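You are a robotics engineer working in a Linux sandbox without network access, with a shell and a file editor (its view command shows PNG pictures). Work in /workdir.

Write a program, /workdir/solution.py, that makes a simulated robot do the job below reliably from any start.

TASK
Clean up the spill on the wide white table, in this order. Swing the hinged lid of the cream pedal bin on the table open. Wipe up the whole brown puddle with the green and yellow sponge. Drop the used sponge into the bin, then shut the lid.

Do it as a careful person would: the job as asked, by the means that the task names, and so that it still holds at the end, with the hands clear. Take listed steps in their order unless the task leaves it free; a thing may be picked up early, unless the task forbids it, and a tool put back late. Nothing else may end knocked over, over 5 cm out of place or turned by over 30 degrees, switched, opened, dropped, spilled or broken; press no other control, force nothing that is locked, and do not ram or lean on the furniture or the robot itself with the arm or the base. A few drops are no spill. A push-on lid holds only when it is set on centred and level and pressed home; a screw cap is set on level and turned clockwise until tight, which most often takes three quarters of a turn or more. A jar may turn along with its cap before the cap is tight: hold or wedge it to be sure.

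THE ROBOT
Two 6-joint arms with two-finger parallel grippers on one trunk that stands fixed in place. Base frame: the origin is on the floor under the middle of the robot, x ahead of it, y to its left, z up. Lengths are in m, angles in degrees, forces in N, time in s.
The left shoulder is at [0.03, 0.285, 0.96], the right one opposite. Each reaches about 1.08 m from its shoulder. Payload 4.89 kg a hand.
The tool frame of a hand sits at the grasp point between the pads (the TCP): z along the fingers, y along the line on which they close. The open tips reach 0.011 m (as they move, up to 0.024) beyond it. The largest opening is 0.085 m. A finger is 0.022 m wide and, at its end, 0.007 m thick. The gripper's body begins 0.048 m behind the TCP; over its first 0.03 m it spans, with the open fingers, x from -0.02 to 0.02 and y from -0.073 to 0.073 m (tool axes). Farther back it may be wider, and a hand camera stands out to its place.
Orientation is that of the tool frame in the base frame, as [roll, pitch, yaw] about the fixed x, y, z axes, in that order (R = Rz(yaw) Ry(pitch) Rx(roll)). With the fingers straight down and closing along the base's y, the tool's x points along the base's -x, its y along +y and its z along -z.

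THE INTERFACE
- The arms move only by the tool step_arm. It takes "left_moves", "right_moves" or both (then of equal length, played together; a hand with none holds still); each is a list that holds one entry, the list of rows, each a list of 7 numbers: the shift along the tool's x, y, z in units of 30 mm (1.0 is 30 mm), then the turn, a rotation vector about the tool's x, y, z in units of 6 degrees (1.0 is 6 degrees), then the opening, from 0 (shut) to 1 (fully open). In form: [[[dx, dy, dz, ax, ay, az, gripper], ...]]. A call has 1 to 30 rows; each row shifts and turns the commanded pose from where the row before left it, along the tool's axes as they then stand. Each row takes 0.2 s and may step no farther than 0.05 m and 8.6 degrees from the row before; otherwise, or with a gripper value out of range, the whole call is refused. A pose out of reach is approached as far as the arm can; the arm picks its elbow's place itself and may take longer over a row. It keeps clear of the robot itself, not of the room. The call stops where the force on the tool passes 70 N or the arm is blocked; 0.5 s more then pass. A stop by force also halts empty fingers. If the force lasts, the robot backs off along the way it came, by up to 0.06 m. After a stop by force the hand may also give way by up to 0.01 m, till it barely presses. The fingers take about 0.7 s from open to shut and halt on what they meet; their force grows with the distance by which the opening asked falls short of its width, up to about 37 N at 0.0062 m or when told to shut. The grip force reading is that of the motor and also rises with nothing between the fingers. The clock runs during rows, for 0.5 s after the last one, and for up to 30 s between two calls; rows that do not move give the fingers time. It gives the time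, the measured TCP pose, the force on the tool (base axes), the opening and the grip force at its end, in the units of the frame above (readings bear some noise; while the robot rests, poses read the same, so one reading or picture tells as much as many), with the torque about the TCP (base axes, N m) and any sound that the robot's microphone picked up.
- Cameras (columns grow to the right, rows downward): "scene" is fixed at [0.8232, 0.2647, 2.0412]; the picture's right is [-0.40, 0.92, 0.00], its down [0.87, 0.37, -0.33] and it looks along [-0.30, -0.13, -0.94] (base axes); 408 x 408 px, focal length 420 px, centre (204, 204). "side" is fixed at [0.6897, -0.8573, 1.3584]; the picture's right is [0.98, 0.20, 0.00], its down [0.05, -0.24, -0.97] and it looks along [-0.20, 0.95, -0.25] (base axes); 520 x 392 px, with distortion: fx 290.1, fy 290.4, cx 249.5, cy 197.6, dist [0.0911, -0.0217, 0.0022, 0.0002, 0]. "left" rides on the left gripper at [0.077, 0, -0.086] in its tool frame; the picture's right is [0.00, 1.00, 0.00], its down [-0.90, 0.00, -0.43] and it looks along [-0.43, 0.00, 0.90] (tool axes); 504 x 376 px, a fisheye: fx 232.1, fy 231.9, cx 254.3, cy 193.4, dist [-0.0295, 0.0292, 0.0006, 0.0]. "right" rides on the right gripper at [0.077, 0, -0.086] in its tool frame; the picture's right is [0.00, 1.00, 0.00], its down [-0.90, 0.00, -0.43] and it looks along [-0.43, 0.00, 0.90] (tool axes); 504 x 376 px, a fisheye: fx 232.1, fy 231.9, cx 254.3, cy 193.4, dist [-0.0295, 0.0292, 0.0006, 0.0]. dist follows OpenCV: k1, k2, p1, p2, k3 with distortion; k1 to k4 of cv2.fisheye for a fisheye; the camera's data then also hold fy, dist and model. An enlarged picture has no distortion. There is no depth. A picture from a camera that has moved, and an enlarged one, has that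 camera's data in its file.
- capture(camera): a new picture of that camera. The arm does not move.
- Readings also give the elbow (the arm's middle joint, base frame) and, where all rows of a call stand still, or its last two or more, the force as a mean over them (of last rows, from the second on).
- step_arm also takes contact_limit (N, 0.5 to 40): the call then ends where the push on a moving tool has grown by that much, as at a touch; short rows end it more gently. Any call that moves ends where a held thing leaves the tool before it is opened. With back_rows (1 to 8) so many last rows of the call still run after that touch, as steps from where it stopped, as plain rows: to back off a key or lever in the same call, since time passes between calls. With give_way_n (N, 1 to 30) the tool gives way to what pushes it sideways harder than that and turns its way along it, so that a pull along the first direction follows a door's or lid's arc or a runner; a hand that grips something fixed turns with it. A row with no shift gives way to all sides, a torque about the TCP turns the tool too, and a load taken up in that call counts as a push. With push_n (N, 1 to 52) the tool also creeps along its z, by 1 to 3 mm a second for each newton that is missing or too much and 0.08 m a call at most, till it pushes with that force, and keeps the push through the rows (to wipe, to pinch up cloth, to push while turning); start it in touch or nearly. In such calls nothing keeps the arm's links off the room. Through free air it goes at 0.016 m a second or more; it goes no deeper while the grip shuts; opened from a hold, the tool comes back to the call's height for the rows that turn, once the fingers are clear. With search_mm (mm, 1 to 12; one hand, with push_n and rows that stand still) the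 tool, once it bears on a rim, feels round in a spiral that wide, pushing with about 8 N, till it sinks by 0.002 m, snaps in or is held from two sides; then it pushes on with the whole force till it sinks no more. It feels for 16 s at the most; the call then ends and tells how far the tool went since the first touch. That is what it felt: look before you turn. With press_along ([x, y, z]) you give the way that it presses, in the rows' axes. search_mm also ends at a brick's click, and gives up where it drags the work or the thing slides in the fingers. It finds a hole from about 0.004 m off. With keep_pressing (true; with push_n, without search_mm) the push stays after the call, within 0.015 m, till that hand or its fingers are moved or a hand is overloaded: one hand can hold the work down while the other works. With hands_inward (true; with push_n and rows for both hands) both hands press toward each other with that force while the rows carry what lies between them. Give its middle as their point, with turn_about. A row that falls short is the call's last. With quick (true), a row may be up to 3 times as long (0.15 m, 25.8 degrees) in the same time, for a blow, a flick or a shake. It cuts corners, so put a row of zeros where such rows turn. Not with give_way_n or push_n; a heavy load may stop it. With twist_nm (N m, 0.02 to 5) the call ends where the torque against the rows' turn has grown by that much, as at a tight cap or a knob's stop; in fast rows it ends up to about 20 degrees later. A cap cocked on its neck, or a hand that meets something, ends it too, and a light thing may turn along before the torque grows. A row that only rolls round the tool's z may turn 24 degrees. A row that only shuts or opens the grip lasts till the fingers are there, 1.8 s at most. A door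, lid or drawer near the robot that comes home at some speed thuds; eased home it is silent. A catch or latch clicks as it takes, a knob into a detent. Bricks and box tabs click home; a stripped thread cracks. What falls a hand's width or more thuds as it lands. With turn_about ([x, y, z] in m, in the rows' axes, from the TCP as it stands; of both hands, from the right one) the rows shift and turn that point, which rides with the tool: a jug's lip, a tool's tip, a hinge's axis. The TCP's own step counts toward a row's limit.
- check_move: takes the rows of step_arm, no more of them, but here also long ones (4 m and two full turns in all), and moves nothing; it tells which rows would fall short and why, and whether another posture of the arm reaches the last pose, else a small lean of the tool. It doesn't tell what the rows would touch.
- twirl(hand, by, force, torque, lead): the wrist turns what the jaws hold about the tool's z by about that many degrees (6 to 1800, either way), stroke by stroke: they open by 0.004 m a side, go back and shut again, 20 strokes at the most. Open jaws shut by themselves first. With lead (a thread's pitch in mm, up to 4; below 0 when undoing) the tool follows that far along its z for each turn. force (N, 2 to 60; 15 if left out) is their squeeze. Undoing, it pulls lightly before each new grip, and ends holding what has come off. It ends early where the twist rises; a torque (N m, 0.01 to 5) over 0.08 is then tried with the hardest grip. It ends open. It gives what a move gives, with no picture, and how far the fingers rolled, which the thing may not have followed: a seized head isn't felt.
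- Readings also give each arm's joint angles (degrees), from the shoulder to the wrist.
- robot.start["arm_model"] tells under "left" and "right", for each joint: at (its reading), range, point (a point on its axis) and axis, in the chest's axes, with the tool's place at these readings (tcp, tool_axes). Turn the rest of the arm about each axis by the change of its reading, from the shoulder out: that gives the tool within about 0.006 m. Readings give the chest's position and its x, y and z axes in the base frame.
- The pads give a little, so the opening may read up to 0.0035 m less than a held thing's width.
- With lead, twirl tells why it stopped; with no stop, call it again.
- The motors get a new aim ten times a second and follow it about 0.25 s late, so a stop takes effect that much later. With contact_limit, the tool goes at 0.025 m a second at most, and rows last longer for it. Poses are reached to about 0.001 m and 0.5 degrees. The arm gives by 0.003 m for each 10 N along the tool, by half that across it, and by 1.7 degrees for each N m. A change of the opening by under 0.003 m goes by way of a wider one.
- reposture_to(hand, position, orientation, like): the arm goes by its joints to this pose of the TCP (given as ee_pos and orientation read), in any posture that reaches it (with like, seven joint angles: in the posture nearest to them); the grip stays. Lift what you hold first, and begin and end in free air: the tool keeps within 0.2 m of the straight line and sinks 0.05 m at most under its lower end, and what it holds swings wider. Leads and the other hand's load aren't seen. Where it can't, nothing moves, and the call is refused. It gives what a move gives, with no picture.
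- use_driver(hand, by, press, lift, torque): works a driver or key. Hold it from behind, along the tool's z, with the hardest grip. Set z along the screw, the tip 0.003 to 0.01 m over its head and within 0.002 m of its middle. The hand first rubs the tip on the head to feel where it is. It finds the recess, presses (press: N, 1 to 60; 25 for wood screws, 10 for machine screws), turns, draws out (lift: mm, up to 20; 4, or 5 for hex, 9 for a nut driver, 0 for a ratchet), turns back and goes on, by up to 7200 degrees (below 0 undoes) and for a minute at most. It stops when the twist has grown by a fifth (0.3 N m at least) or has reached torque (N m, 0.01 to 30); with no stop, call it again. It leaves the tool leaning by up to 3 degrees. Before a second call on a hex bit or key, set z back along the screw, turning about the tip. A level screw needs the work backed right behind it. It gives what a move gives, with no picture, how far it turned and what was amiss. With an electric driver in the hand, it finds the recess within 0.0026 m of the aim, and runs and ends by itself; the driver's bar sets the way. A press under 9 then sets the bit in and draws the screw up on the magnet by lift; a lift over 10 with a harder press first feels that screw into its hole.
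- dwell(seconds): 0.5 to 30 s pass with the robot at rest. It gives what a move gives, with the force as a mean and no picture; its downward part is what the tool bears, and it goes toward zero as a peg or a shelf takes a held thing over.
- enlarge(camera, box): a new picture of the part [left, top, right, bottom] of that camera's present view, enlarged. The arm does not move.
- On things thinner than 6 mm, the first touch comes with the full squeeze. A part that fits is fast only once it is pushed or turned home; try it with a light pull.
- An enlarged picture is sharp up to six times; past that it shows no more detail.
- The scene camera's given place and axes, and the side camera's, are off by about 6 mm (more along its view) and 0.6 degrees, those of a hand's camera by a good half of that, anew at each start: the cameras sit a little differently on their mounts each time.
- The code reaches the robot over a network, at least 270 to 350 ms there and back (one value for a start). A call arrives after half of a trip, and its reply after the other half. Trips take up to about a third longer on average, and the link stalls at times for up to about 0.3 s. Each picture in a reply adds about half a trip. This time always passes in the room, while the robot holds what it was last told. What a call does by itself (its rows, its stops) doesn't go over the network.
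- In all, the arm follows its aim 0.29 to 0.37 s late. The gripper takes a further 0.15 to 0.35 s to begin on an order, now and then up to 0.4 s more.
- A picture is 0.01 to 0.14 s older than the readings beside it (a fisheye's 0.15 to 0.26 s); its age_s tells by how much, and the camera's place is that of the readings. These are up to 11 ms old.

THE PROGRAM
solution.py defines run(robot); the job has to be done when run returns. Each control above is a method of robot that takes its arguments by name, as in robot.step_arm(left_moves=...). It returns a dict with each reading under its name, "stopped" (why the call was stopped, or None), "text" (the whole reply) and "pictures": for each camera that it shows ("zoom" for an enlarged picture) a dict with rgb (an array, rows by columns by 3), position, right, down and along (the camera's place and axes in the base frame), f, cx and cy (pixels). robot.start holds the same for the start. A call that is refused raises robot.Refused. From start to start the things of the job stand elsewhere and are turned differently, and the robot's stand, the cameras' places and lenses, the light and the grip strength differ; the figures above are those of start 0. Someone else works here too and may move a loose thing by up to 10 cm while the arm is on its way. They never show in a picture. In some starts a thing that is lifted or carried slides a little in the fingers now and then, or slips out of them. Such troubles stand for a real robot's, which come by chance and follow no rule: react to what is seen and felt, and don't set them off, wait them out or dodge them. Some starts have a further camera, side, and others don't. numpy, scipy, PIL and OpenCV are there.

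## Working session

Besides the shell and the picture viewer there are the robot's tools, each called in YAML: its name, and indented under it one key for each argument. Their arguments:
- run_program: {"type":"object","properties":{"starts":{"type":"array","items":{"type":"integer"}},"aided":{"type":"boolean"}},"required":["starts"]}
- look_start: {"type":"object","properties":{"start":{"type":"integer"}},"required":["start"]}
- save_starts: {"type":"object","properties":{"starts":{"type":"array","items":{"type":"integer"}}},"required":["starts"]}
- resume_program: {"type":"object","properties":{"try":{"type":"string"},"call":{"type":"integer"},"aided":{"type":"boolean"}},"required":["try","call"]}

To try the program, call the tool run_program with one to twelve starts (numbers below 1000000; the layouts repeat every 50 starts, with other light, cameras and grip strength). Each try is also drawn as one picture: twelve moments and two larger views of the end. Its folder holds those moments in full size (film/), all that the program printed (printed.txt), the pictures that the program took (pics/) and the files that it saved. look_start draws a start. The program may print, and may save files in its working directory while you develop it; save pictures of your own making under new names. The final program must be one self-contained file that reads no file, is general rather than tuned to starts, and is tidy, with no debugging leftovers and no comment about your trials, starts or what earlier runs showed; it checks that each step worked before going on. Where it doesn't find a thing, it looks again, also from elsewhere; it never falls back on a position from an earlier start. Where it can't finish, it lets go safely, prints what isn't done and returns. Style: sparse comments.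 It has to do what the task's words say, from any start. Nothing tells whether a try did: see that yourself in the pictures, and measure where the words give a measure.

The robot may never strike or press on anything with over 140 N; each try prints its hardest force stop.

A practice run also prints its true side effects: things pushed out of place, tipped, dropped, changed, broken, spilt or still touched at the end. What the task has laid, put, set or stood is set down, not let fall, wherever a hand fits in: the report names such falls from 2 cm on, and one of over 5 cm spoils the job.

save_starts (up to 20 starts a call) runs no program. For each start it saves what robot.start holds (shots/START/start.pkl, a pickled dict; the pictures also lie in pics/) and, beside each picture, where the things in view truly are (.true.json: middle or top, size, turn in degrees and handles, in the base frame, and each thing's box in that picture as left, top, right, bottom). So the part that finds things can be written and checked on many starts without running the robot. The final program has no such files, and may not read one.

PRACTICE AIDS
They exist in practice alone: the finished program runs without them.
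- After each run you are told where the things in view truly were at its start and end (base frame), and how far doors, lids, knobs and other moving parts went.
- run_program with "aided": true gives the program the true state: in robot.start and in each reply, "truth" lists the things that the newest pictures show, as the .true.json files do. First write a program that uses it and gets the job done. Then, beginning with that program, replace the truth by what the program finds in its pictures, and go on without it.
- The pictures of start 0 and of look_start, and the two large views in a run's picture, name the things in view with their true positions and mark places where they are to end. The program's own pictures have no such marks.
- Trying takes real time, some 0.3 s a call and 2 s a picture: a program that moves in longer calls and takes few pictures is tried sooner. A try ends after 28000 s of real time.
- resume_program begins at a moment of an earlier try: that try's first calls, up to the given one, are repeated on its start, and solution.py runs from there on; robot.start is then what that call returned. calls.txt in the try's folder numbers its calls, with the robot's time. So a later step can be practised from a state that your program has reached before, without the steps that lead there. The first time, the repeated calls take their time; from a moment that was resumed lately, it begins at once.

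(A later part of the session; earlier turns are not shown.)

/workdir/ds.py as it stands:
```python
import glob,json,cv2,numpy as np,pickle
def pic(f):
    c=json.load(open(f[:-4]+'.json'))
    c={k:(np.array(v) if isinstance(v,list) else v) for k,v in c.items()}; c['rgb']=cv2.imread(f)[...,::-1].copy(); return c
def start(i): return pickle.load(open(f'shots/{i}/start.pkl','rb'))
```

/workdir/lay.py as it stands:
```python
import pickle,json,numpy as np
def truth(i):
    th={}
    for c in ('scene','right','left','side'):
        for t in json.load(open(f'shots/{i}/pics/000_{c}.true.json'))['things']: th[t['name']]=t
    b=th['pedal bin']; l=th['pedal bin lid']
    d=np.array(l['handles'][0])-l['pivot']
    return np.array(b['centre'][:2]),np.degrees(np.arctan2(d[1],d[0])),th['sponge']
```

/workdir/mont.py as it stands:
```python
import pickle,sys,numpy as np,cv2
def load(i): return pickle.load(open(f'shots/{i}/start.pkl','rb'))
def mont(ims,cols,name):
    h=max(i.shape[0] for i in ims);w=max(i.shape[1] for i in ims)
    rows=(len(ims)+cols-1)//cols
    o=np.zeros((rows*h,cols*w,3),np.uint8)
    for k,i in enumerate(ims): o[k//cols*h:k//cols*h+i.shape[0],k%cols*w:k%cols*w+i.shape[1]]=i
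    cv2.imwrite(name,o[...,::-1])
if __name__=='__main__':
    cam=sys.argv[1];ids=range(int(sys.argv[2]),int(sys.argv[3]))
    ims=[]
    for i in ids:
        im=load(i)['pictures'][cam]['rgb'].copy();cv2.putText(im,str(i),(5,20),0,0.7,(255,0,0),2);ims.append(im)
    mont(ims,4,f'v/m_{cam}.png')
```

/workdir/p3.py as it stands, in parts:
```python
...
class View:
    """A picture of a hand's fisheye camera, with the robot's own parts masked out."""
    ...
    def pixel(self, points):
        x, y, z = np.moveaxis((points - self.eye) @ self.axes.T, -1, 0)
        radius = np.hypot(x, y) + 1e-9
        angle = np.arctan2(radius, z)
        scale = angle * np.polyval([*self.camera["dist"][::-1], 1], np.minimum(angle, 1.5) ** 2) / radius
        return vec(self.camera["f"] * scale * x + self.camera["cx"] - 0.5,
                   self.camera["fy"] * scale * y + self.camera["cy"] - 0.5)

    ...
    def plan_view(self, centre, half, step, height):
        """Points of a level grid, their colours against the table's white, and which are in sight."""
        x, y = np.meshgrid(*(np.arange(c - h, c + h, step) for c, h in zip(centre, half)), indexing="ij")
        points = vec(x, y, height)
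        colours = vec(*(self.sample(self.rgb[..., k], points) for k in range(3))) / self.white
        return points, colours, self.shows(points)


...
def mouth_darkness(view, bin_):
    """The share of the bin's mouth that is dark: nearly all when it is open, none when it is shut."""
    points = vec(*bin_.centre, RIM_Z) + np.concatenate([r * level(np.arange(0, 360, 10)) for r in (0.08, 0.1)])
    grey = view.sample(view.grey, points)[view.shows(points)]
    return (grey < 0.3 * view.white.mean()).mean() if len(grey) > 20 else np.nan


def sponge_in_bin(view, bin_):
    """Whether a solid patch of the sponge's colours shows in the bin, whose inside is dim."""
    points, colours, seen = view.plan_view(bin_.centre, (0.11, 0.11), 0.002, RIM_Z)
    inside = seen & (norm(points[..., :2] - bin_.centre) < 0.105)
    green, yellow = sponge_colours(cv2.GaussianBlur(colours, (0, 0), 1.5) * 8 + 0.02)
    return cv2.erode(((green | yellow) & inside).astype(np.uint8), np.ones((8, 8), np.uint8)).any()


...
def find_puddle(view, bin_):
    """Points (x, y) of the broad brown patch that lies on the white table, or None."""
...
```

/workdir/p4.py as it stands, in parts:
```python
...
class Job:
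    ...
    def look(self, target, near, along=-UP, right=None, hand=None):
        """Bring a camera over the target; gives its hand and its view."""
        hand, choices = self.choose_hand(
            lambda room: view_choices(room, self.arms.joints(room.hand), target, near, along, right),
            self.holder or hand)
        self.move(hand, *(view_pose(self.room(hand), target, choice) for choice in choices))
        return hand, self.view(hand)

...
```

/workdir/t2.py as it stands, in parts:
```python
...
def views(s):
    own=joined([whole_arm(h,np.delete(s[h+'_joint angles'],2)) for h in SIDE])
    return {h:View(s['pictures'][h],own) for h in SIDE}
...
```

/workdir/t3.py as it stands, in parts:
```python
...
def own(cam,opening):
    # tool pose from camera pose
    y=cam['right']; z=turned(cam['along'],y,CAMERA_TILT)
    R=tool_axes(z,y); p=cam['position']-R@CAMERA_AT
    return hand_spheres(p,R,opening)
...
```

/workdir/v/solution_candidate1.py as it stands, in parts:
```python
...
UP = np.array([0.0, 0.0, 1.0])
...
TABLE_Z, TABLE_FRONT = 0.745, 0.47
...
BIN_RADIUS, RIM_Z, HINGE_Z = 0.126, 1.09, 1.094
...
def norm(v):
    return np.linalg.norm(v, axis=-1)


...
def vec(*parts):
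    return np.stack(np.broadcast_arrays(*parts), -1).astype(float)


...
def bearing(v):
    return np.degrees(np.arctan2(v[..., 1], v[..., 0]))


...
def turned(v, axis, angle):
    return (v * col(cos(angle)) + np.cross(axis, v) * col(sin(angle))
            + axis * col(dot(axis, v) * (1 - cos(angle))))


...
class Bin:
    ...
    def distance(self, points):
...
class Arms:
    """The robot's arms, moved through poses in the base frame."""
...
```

View /workdir/v/m1.png

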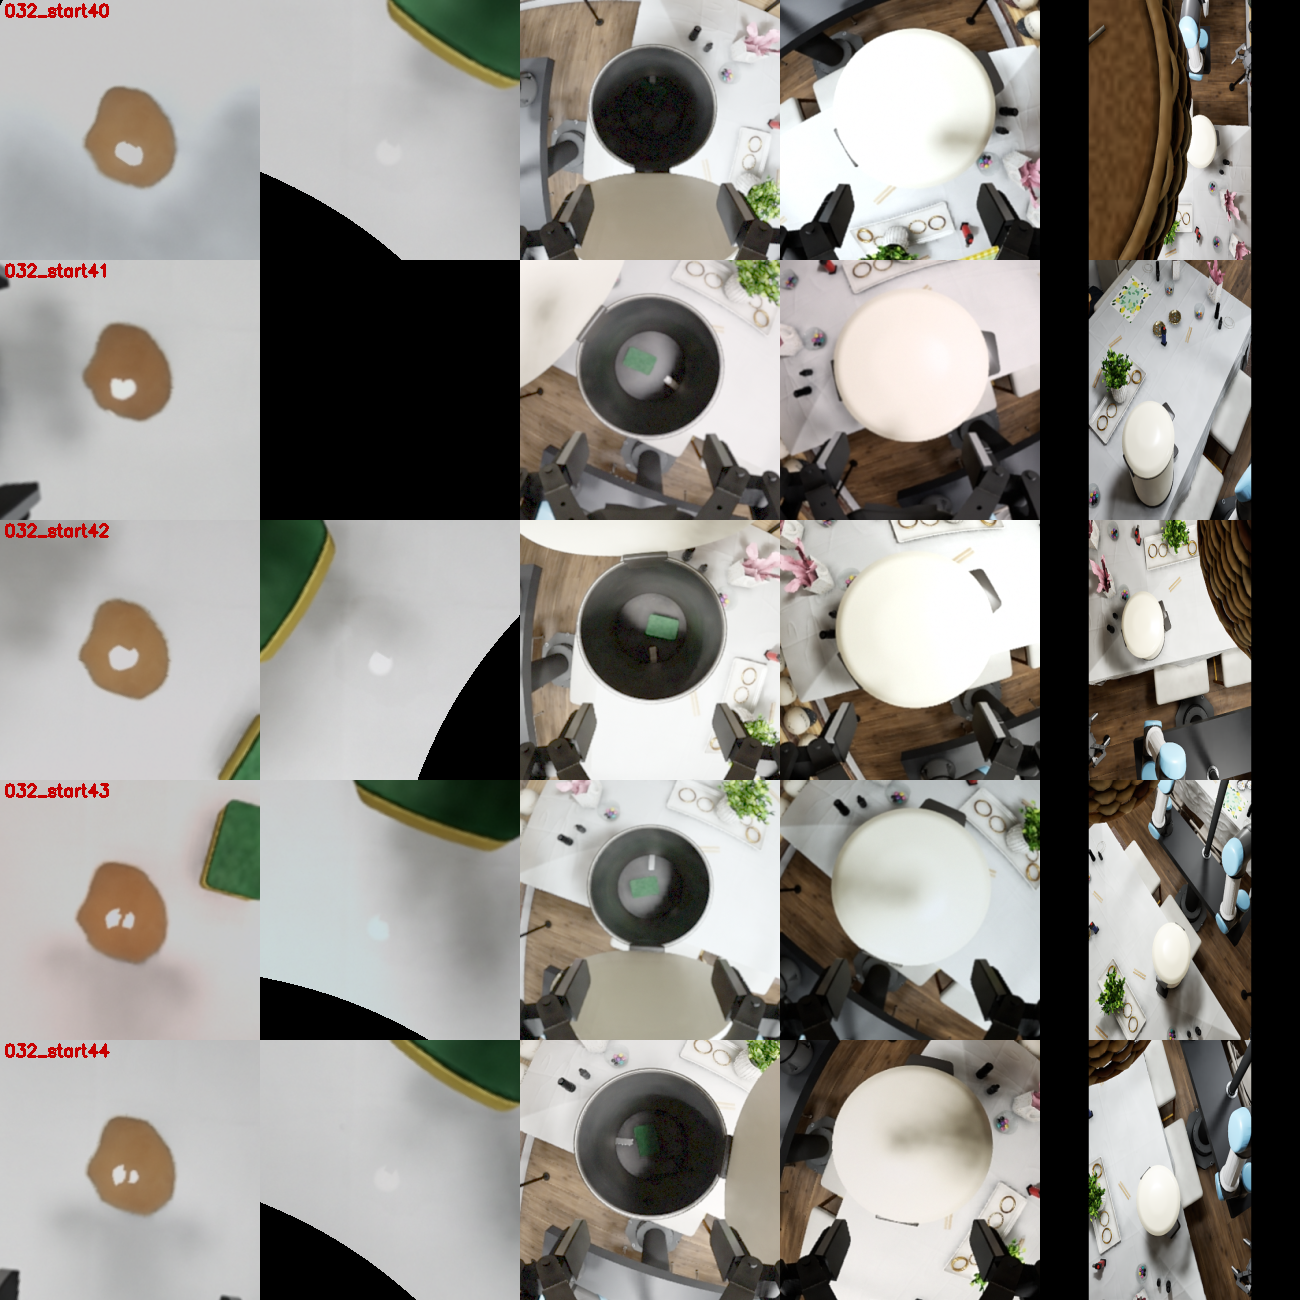

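View /workdir/v/m2.png

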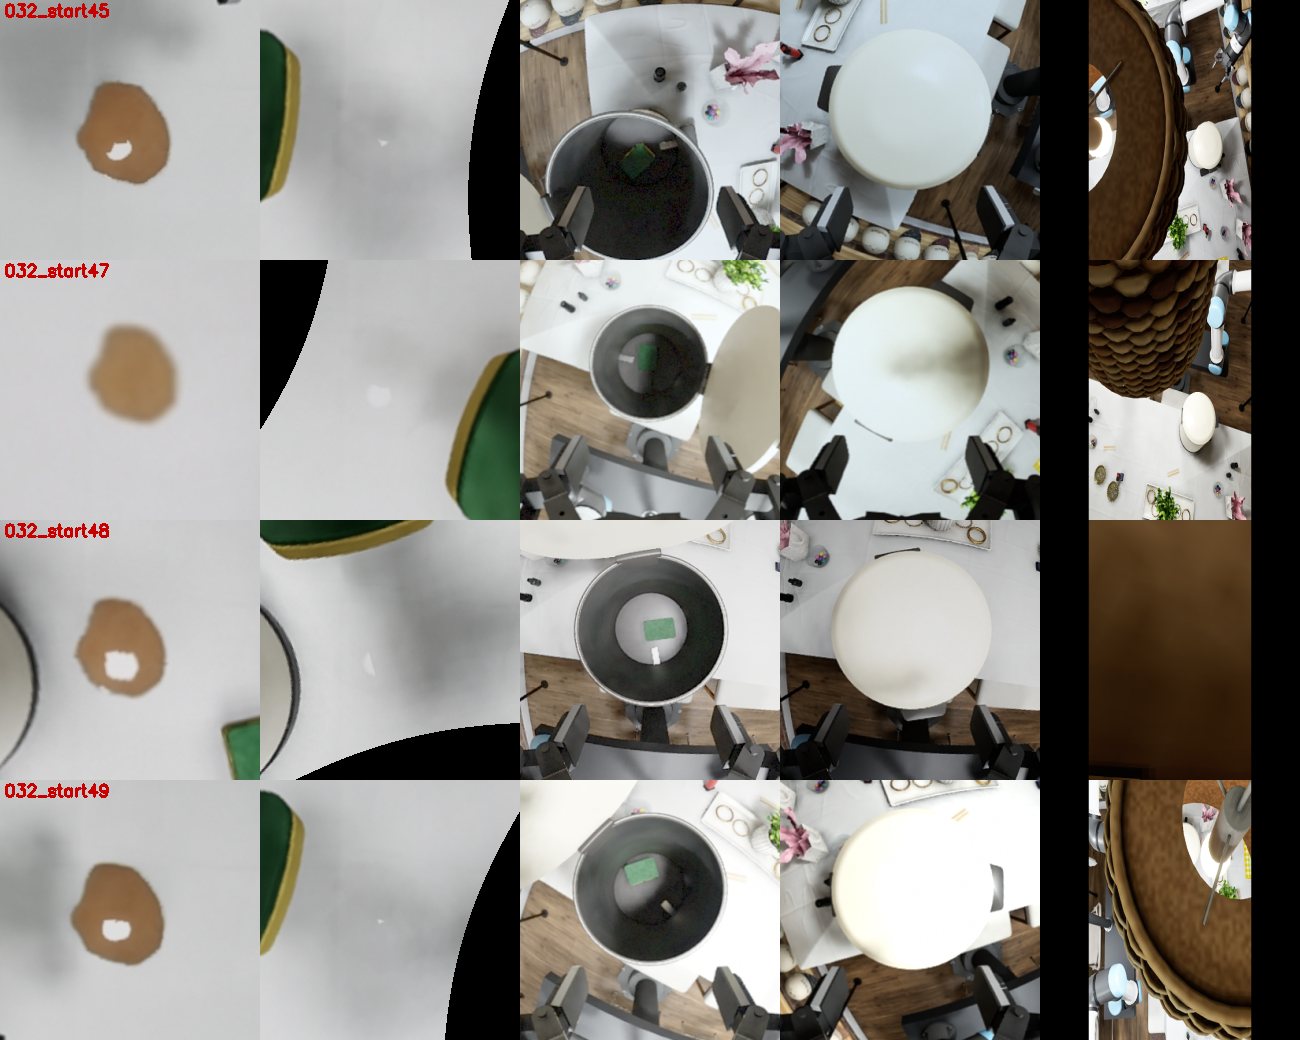

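View /workdir/runs/032_start46/film.png

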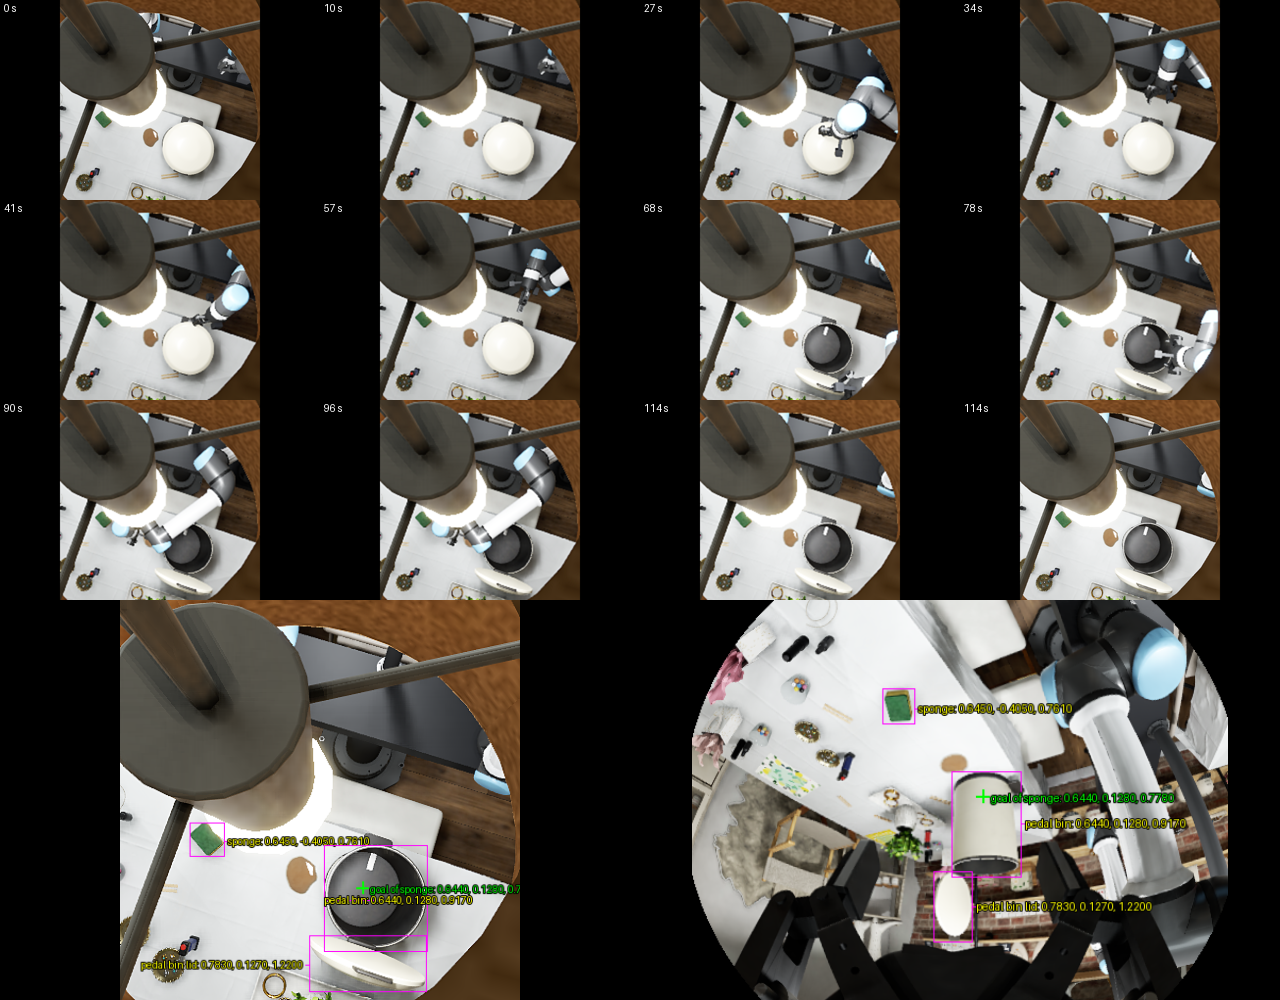

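save_starts:
  starts: [40,41,42,43,44,45,46,47,48,49]

```text
shots/40: start.pkl, pics/000_scene.true.json, pics/000_right.true.json, pics/000_left.true.json, pics/000_side.true.json
shots/41: start.pkl, pics/000_scene.true.json, pics/000_right.true.json, pics/000_left.true.json, pics/000_side.true.json
shots/42: start.pkl, pics/000_scene.true.json, pics/000_right.true.json, pics/000_left.true.json, pics/000_side.true.json
shots/43: start.pkl, pics/000_scene.true.json, pics/000_right.true.json, pics/000_left.true.json, pics/000_side.true.json
shots/44: start.pkl, pics/000_scene.true.json, pics/000_right.true.json, pics/000_left.true.json, pics/000_side.true.json
shots/45: start.pkl, pics/000_scene.true.json, pics/000_right.true.json, pics/000_left.true.json, pics/000_side.true.json
shots/46: start.pkl, pics/000_scene.true.json, pics/000_right.true.json, pics/000_left.true.json, pics/000_side.true.json
shots/47: start.pkl, pics/000_scene.true.json, pics/000_right.true.json, pics/000_left.true.json, pics/000_side.true.json
shots/48: start.pkl, pics/000_scene.true.json, pics/000_right.true.json, pics/000_left.true.json, pics/000_side.true.json
shots/49: start.pkl, pics/000_scene.true.json, pics/000_right.true.json, pics/000_left.true.json, pics/000_side.true.json
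```

```bash
cd /workdir; cat t3.py; cat t2.py | head -30; cat build.sh final.sh dbg.py; nproc
```

```text
from p3 import *
from ds import *
from lay import truth
from mont import mont
import time,glob
np.set_printoptions(precision=3,suppress=True,linewidth=200)
def wrap(a,m=360): return (a+m/2)%m-m/2
def own(cam,opening):
    # tool pose from camera pose
    y=cam['right']; z=turned(cam['along'],y,CAMERA_TILT)
    R=tool_axes(z,y); p=cam['position']-R@CAMERA_AT
    return hand_spheres(p,R,opening)
def draw(v,b,sc=2):
    im=cv2.resize(np.clip(v.rgb*(0.6+0.4*v.usable[...,None])+(1-v.usable[...,None])*[50,0,0],0,255).astype(np.uint8),None,fx=sc,fy=sc)
    e=np.concatenate([ring_edges(b.angle>0,0.002),heading_edges(b.angle>0,0.002)],1)
    r,t,z=np.moveaxis(e,-1,0); P=vec(b.centre[0]+r*cos(b.heading)-t*sin(b.heading),b.centre[1]+r*sin(b.heading)+t*cos(b.heading),z)
    seen=(v.shows(P)&~behind_bin(P,v.eye,b.centre)).all(0)
    for k,c in ((0,(255,0,0)),(1,(0,160,255))):
        for u in (v.pixel(P[k][seen])+.5)*sc: cv2.circle(im,(int(u[0]),int(u[1])),1,c,-1)
    return im
if __name__=='__main__':
  ims=[]
  for s in (30,5,15,27):
    c,th,_=truth(s)
    fs=sorted(glob.glob(f'runs/007_start{s}/pics/0[0-9][0-9]_[lr]*.png'))
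    fs=[f for f in fs if '/000' not in f]
    for k,f in enumerate(fs):
        cam=pic(f); ang=90. if k in (2,3) else 0.
        v=View(cam,own(cam,0.04 if k in(1,2) else 0.085))
        t=time.time(); b,share=fit_bin(v,Bin(c+[0.008,-0.006],th+(4 if ang==0 else 0),ang))
        b2,share2=fit_bin(v,Bin(c+[0.008,-0.006],th+180,ang))
        print(s,k,((b.centre-c)*1000).round(1),round(wrap(b.heading-th),1),round(share,2),'wrong',round(share2,2),'dark',round(mouth_darkness(v,b),2),sponge_in_bin(v,b),'%.1f'%(time.time()-t))
        if k in (0,3): ims.append(draw(v,b,1.5))
  mont(ims[:4],2,'v/m.png'); mont(ims[4:],2,'v/m2.png')
from p3 import *
from ds import *
from lay import truth
from mont import mont
import time
np.set_printoptions(precision=3,suppress=True,linewidth=200)
def wrap(a,m=360): return (a+m/2)%m-m/2
def views(s):
    own=joined([whole_arm(h,np.delete(s[h+'_joint angles'],2)) for h in SIDE])
    return {h:View(s['pictures'][h],own) for h in SIDE}
if __name__=='__main__':
  for i in range(40):
    V=views(start(i)); c,th,sp=truth(i); t=time.time()
    b=search_bin(list(V.values()),0.); o=f'{i} bin {((b.centre-c)*1000).round()} {wrap(b.heading-th):.0f} {time.time()-t:.1f}s'
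    k=np.array(sp['corners']); e=max([k[1]-k[0],k[2]-k[1]],key=norm)
    for h in SIDE:
        s=find_sponge(V[h]); o+=f' | {h[0]} '+(f'{((s.centre-sp["centre"][:2])*1000).round()} {wrap(s.heading-bearing(e),180):.0f} {s.width}' if s else 'NONE')
        p=find_puddle(V[h],b); o+=' pud '+('NONE' if p is None else f'{p.mean(0)} {np.ptp(p,axis=0)}' if h=='right' else 'ok')
    if p is not None: o+=' gap %.3f %.3f'%(norm(p.mean(0)-c),norm(p-c).min())
    print(o,flush=True)
  V=views(start(0)); mont([(v.rgb*(0.5+0.5*v.usable[...,None])+(1-v.usable[...,None])*[60,0,0]).astype(np.uint8) for v in V.values()],2,'v/m.png')
#!/bin/bash
# concatenate development files into solution.py
python3 - "$@" <<'P'
import sys,re
o=''
for f in sys.argv[1:]:
    t=open(f).read().split("if __name__==")[0]
    o+=re.sub(r'^from (lib0|kin|feas|p1|p2|p3|p4) import \*\n','',t,flags=re.M)+'\n'
open('solution.py','w').write(o)
P
#!/bin/bash
python3 - <<'P'
import re
parts=[]
for f in ('p1.py','p2.py','p3.py','p4.py'):
    t=re.sub(r'^from p\d import \*\n','',open(f).read(),flags=re.M)
    t=re.sub(r'^ *dbg(bin)?\(.*\n','',t,flags=re.M)
    parts.append(t.strip('\n'))
open('solution.py','w').write('\n\n\n'.join(parts)+'\n')
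P
python3 -m py_compile solution.py; wc -l solution.py; grep -n "dbg" solution.py; awk 'length>120{print FILENAME": "FNR": "length}' solution.py
python3 - <<'P'
import ast,re
s=open('solution.py').read(); t=ast.parse(s)
names={n.name for n in ast.walk(t) if isinstance(n,(ast.FunctionDef,ast.ClassDef))}|{n.id for n in ast.walk(t) if isinstance(n,ast.Name) and isinstance(n.ctx,ast.Store)}|{a.asname or a.name for n in ast.walk(t) if isinstance(n,(ast.Import,ast.ImportFrom)) for a in n.names}|{n.attr for n in ast.walk(t) if isinstance(n,ast.Attribute) and isinstance(n.ctx,ast.Store)}
print('used once:',[n for n in names if len(re.findall(r'\b'+n+r'\b',s))<2])
for f in ast.walk(t):
    if isinstance(f,ast.FunctionDef):
        loads={n.id for n in ast.walk(f) if isinstance(n,ast.Name) and isinstance(n.ctx,ast.Load)}
        st={n.id for n in ast.walk(f) if isinstance(n,ast.Name) and isinstance(n.ctx,ast.Store)}|{a.arg for a in f.args.args}
        if st-loads-{'_','self'}: print(f.name,st-loads-{'_','self'})
P
np.set_printoptions(precision=3, suppress=True, linewidth=200)
TRUE = {}
BINTAGS = ('mean',)
QUIET = ('grasp', 'wiped', 'drop', 'darkness', 'seen', 'swung', 'lid', 'held', 'touch', 'puddle')
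def dbg(*a):
    if a[0] in QUIET: return
    print(round(TRUE['arms'].reading['t']) if 'arms' in TRUE else '', *a)
def dbgbin(tag, b, share=None):
    if tag not in BINTAGS and not b.angle: return
    if 'c' in TRUE:
        dbg(tag, ((b.centre - TRUE['c']) * 1000).round(1), round((b.heading - TRUE['th'] + 180) % 360 - 180, 1), b.angle, '' if share is None else np.round(share, 2))
    else:
        dbg(tag, b.centre, round(b.heading, 1), b.angle, '' if share is None else np.round(share, 2))
_init = Arms.__init__
def _init2(self, robot):
    _init(self, Spy(robot)); TRUE['arms'] = self
    tr = robot.start.get('truth')
    if tr:
        tr = {t['name']: t for t in (tr['things'] if isinstance(tr, dict) else tr)}
        TRUE['c'] = np.array(tr['pedal bin']['centre'][:2]); l = tr['pedal bin lid']
        TRUE['th'] = float(bearing(np.array(l['handles'][0]) - l['pivot']))
Arms.__init__ = _init2
class Spy:
    def __init__(s, robot): s.robot = robot; s.start = robot.start; s.Refused = robot.Refused; s.n = 0; s.last = {}
    def __getattr__(s, name):
        def call(**k):
            r = getattr(s.robot, name)(**k); s.n += 1
            for l in r['text'].split('\n'):
                if 'heard' in l: print(round(r['t']), '    #%d' % s.n, l[:150])
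            if r.get('stopped') and k.get('contact_limit') != 1.5: print(round(r['t']), '    #%d stop:' % s.n, str(r['stopped'])[:130])
            for t in (r.get('truth') or []) if name == 'step_arm' else []:
                if isinstance(t, dict) and 'centre' in t and t['name'] in ('pedal bin', 'sponge'):
                    c = np.array(t['centre']); old = s.last.get(t['name'], c); s.last[t['name']] = c
                    if norm(c - old) > 0.005 and max(r['left_grip_force'], r['right_grip_force']) < 1.5: print(round(r['t']), '    #%d TRUE' % s.n, t['name'], old, c)
                    for h in SIDE:
                        if t['name'] == 'sponge' and r[h + '_grip_force'] > 1.5 and r[h + '_opening'] > 0.01:
                            rel = (c - r[h + '_ee_pos']) @ Rotation.from_euler('xyz', r[h + '_orientation'], degrees=True).as_matrix()
                            was = s.last.get(h, rel); s.last[h] = rel
                            if norm(rel - was) > 0.0085: print(round(r['t']), '    #%d SLID' % s.n, was, rel)
                        elif r[h + '_grip_force'] < 1.5: s.last.pop(h, None)
            return r
        return call
2
```

```bash
cd /workdir; cat > t33.py <<'E'
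from t2 import *
import pickle
out={}
for i in range(50):
    V=views(start(i)); c,th,sp=truth(i); B=Bin(c,th)
    p=find_puddle(V['right'],B)
    if p is None: p=find_puddle(V['left'],B)
    k=np.array(sp['corners']); e=max([k[1]-k[0],k[2]-k[1]],key=norm)
    out[i]=(c,th,np.array(sp['centre'][:2]),float(bearing(e)),p)
pickle.dump(out,open('lay50.pkl','wb'))
for i in sorted(out,key=lambda i:norm(out[i][4].mean(0)-out[i][0]))[:14]:
    c,th,s,sh,p=out[i]; print(i,c,round(th),p.mean(0),'gap %.3f %.3f'%(norm(p.mean(0)-c),norm(p-c).min()),'dist to bin %.3f'%Bin(c,th).distance(vec(*p.T,TABLE_Z+0.02)).min(),np.ptp(p,axis=0),s)
P=np.array([o[4].mean(0) for o in out.values()]); print(P.min(0),P.max(0))
C=np.array([o[0] for o in out.values()]); print(C.min(0),C.max(0))
S=np.array([o[2] for o in out.values()]); print(S.min(0),S.max(0))
print(sorted(round(o[1]) for o in out.values()))
E
python3 t33.py
```

```text
46 [0.644 0.128] 180 [ 0.658 -0.074] gap 0.203 0.152 dist to bin 0.024 [0.108 0.098] [ 0.645 -0.405]
48 [0.619 0.093] -164 [ 0.662 -0.126] gap 0.224 0.172 dist to bin 0.044 [0.112 0.098] [ 0.535 -0.283]
3 [0.657 0.206] -79 [ 0.659 -0.027] gap 0.233 0.184 dist to bin 0.001 [0.11  0.096] [ 0.551 -0.443]
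27 [0.63  0.106] -84 [ 0.663 -0.129] gap 0.237 0.186 dist to bin 0.008 [0.112 0.098] [ 0.785 -0.297]
10 [0.645 0.162] 148 [ 0.655 -0.076] gap 0.239 0.190 dist to bin 0.062 [0.11  0.094] [ 0.595 -0.413]
0 [0.655 0.165] 111 [ 0.656 -0.076] gap 0.241 0.185 dist to bin 0.057 [0.112 0.11 ] [ 0.555 -0.182]
24 [0.622 0.159] -49 [ 0.664 -0.087] gap 0.249 0.191 dist to bin 0.042 [0.116 0.11 ] [ 0.5   -0.254]
36 [0.606 0.167] -104 [ 0.666 -0.078] gap 0.253 0.203 dist to bin 0.033 [0.108 0.094] [ 0.733 -0.409]
38 [0.623 0.168] 62 [ 0.659 -0.083] gap 0.254 0.202 dist to bin 0.074 [0.11  0.098] [ 0.666 -0.446]
29 [0.65  0.188] 163 [ 0.664 -0.074] gap 0.262 0.214 dist to bin 0.086 [0.108 0.096] [ 0.853 -0.172]
20 [0.652 0.188] 94 [ 0.658 -0.078] gap 0.266 0.210 dist to bin 0.082 [0.112 0.11 ] [ 0.563 -0.185]
7 [0.679 0.197] 82 [ 0.663 -0.08 ] gap 0.277 0.227 dist to bin 0.099 [0.11  0.096] [ 0.735 -0.269]
39 [0.619 0.209] 34 [ 0.661 -0.077] gap 0.289 0.238 dist to bin 0.110 [0.11  0.098] [ 0.824 -0.382]
1 [0.619 0.186] -91 [ 0.668 -0.12 ] gap 0.310 0.258 dist to bin 0.075 [0.112 0.1  ] [ 0.746 -0.47 ]
[ 0.655 -0.135] [ 0.675 -0.021]
[0.59  0.093] [0.779 0.484]
[ 0.5   -0.608] [ 0.902 -0.128]
[-171, -164, -157, -131, -123, -107, -106, -105, -104, -102, -95, -91, -89, -89, -88, -87, -84, -82, -79, -78, -78, -75, -74, -72, -49, -31, 5, 8, 16, 17, 34, 40, 42, 59, 62, 82, 82, 87, 90, 92, 94, 96, 97, 105, 111, 118, 148, 163, 177, 180]
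```

```bash
cd /workdir; cat > t34.py <<'E'
from t3 import *
import pickle,sys
L=pickle.load(open('lay50.pkl','rb'))
ims=[]
for s in (40,45):
    c,th=L[s][:2]; B=Bin(c,th,90.)
    for f in sorted(glob.glob(f'runs/032_start{s}/pics/*[lr][ei][fg]*t.png')):
        cam=pic(f); v=View(cam,own(cam,0.085))
        w=vec(*c,RIM_Z)-v.eye
        if norm(w/norm(w)-turned(v.axes[2],v.axes[0],14))<0.08 and mouth_darkness(v,B)>0.5:
            P,C,seen=v.plan_view(c,(0.13,0.13),0.001,RIM_Z)
            print(f,v.eye,v.white,sponge_in_bin(v,B),np.median(C[100:160,100:160].reshape(-1,3),0)*v.white)
            ims.append(np.clip(C*v.white*8,0,255).astype(np.uint8))
            ims.append(np.clip(cv2.GaussianBlur(C,(0,0),5)*v.white*20,0,255).astype(np.uint8))
mont(ims,6,'v/m.png')
E
python3 t34.py
```

```text
runs/032_start40/pics/032_left.png [0.597 0.383 1.369] [195. 197. 197.] False [1.529 1.371 1.318]
runs/032_start40/pics/077_left.png [0.598 0.382 1.44 ] [210. 213. 216.] False [1.563 1.633 1.229]
runs/032_start40/pics/080_left.png [0.598 0.381 1.432] [195. 199. 201.] False [1.188 1.234 1.008]
runs/032_start45/pics/033_left.png [0.624 0.478 1.371] [176. 188. 195.] False [1.287 1.303 1.402]
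runs/032_start45/pics/098_left.png [0.623 0.48  1.369] [159. 170. 175.] False [0.989 1.249 1.004]
runs/032_start45/pics/100_left.png [0.623 0.48  1.369] [153. 164. 169.] False [1.    1.136 1.   ]
runs/032_start45/pics/102_left.png [0.623 0.48  1.369] [171. 183. 189.] False [1.099 1.52  1.206]
```

View /workdir/v/m.png

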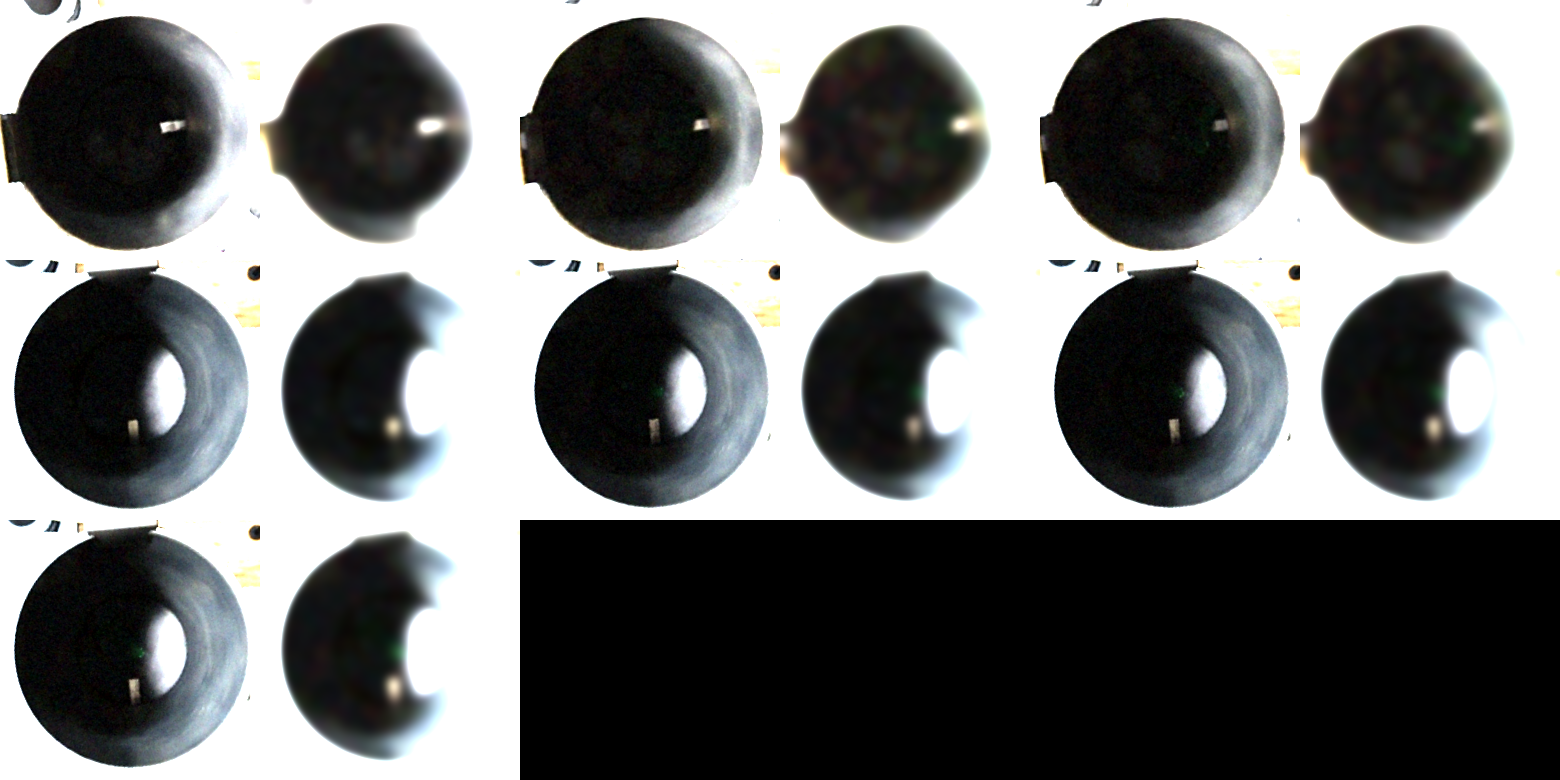

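```bash
cd /workdir; grep -n "dwell" -A4 runs/032_start45/calls.txt runs/032_start40/calls.txt; cat e10.py; cat > e11.py <<'E'
from p4 import *
def run(robot):
    job = Job.__new__(Job); job.arms = Arms(robot); job.holder = None
    c = np.array(job.arms.reading['left_ee_pos'])
    job.bin = Bin(np.array([0.624,0.482]), -88., 90.) if c[1] > 0.43 or True else None
    import json
    job.bin = Bin(np.array(CENTRE), HEADING, 90.)
    hand, v = job.look(vec(*job.bin.centre, RIM_Z), 0.28)
    print(hand, v.eye, sponge_in_bin(v, job.bin))
    u = v.pixel(vec(*job.bin.centre, RIM_Z))
    z = robot.enlarge(camera=hand, box=[int(u[0]-50), int(u[1]-50), int(u[0]+50), int(u[1]+50)])['pictures']['zoom']
    print(z['rgb'].shape, z['rgb'].mean((0, 1)))
    r = v.axes[0]
    for k in (90, 180, 270):
        hand, v = job.look(vec(*job.bin.centre, RIM_Z), 0.28, right=turned(r, UP, k))
        print(k, hand, v.eye, v.axes[0], sponge_in_bin(v, job.bin))
    hand, v = job.look(vec(*job.bin.centre, RIM_Z), 0.42)
    print('far', hand, v.eye, v.axes[0], sponge_in_bin(v, job.bin))
E
python3 -c "
import pickle;L=pickle.load(open('lay50.pkl','rb'));print(L[45][:2],L[40][:2])"
```

```text
runs/032_start45/calls.txt:72:72 228.7 s dwell
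runs/032_start45/calls.txt-73-73 233.1 s step_arm
runs/032_start45/calls.txt-74-74 233.4 s capture
runs/032_start45/calls.txt-75-75 237.5 s step_arm
runs/032_start45/calls.txt-76-76 237.8 s capture
--
runs/032_start40/calls.txt:52:52 173.1 s dwell
runs/032_start40/calls.txt-53-53 183.1 s step_arm
runs/032_start40/calls.txt-54-54 185.7 s step_arm
runs/032_start40/calls.txt-55-55 186.9 s step_arm
runs/032_start40/calls.txt-56-56 190.3 s step_arm
from p4 import *
def run(robot):
    job = Job(robot)
    job.open_lid()
    job.pick_sponge(job.seek_sponge(), lambda room: [(1, None)], 'right')
    rel = lambda a: abs((a - job.bin.heading + 180) % 360 - 180)
    a = job.bin.heading if -105 < job.bin.heading < -65 else max((-100, -85, -70), key=lambda a: min(rel(a), 60) - abs(a + 85) / 100)
    stop = 0.215 if rel(a) < 10 else 0.165
    place = job.bin.centre + 0.27 * level(a)[:2]
    axes = max((pointing_down(a + 90), pointing_down(a - 90)), key=lambda R: job.room('right').ease(joints_for('right', vec(*place, HOVER_Z), R)))
    job.touch_table(place, axes); job.release()
    A = job.arms; A.grip('right', 0.05)
    R = max((pointing_down(a, 12, a + 180), pointing_down(a + 180, 12, a + 180)), key=lambda R: R[:, 0] @ level(a))
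    P = lambda r, z: (vec(*job.bin.centre, TABLE_Z + z) + r * level(a) - 0.02 * R[:, 2], R)
    job.move('right', P(0.335, 0.2)); A.follow('right', [P(0.335, 0.016)], step=0.02)
    A.follow('right', [P(stop + 0.04, 0.016)], step=0.005, contact_limit=3); A.follow('right', [P(0.3, 0.05), P(0.3, 0.2)]); job.recover()
    job.rest(*SIDE)
    s = job.seek_sponge(); print('now', s, s and norm(s.centre - job.bin.centre), a)
    steps = [("wiping", job.wipe_puddle, 10), ("dropping", job.discard_sponge, 8), ("shutting", job.shut_lid, 5), ("clearing", job.clear_hands, 3)]
    print([job.insist(*s) for s in steps])
(array([0.625, 0.48 ]), np.float64(4.582612973959357)) (array([0.598, 0.384]), np.float64(97.45024906865619))
```

```bash
cd /workdir; cp solution.py v/solution_candidate1.py; (echo "CENTRE,HEADING=(0.625,0.48),4.6"; cat e11.py) > e11a.py; ./build.sh p1.py p2.py p3.py dbg.py p4.py e11a.py; echo ok
```

```text
ok
```

resume_program:
  try: "032_start45"
  call: 72
  aided: true

```text
start 45: the program ran to its end; ended at 270 s after 12 calls; force stops 0; side effects: none; picture: runs/034_start45/film.png
truly, at the start (base frame, m): pedal bin lid middle [0.626, 0.48, 1.108], turned to -0.0 degrees (shut 0.0, open 94.0); sponge middle [0.702, -0.405, 0.761]; pedal bin middle [0.625, 0.48, 0.917], turned 95.0 degrees
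truly, at the end (base frame, m): pedal bin lid middle [0.487, 0.469, 1.22], turned to 89.9 degrees (shut 0.0, open 94.0); sponge middle [0.614, 0.454, 0.785]; pedal bin middle [0.625, 0.48, 0.917], turned 95.0 degrees
truly, parts that move: pedal bin lid turns from 0 (shut) to 94 (open) degrees: -0 at the start, -0 to 89.9 on the way, 89.9 at the end; pedal turns from 0 (shut) to 6 (open) degrees: -0 at the start, -0 to -0 on the way, -0 at the end; jet lighter trigger slides from 0 (shut) to 2 (open) mm: -0 at the start, -0 to -0 on the way, -0 at the end
left [0.625 0.479 1.371] False
(504, 504, 3) [15.811 17.047 15.982]
90 left [0.626 0.479 1.471] [-0.291 -0.957 -0.001] True
180 left [0.627 0.478 1.464] [ 0.957 -0.29  -0.008] True
270 left [0.61  0.483 1.37 ] [0.296 0.955 0.005] False
far left [0.626 0.478 1.509] [ 0.804 -0.595 -0.006] True
```

```bash
cd /workdir; ls runs/034_start45/pics | grep png | tail -12; python3 - <<'E'
from t3 import *
fs=sorted(glob.glob('runs/034_start45/pics/*.png'))
fs=[f for f in fs if 'left' in f or 'zoom' in f][-9:]
print(fs)
ims=[cv2.resize((255*(cv2.imread(f)[...,::-1]/255)**0.45).astype(np.uint8),(378,282)) for f in fs]
mont(ims,3,'v/m.png')
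E
```

```text
099_left.png
100_zoom.png
102_left.png
106_left.png
108_left.png
111_left.png
['runs/034_start45/pics/099_left.png', 'runs/034_start45/pics/100_zoom.png', 'runs/034_start45/pics/102_left.png', 'runs/034_start45/pics/106_left.png', 'runs/034_start45/pics/108_left.png', 'runs/034_start45/pics/111_left.png']
```

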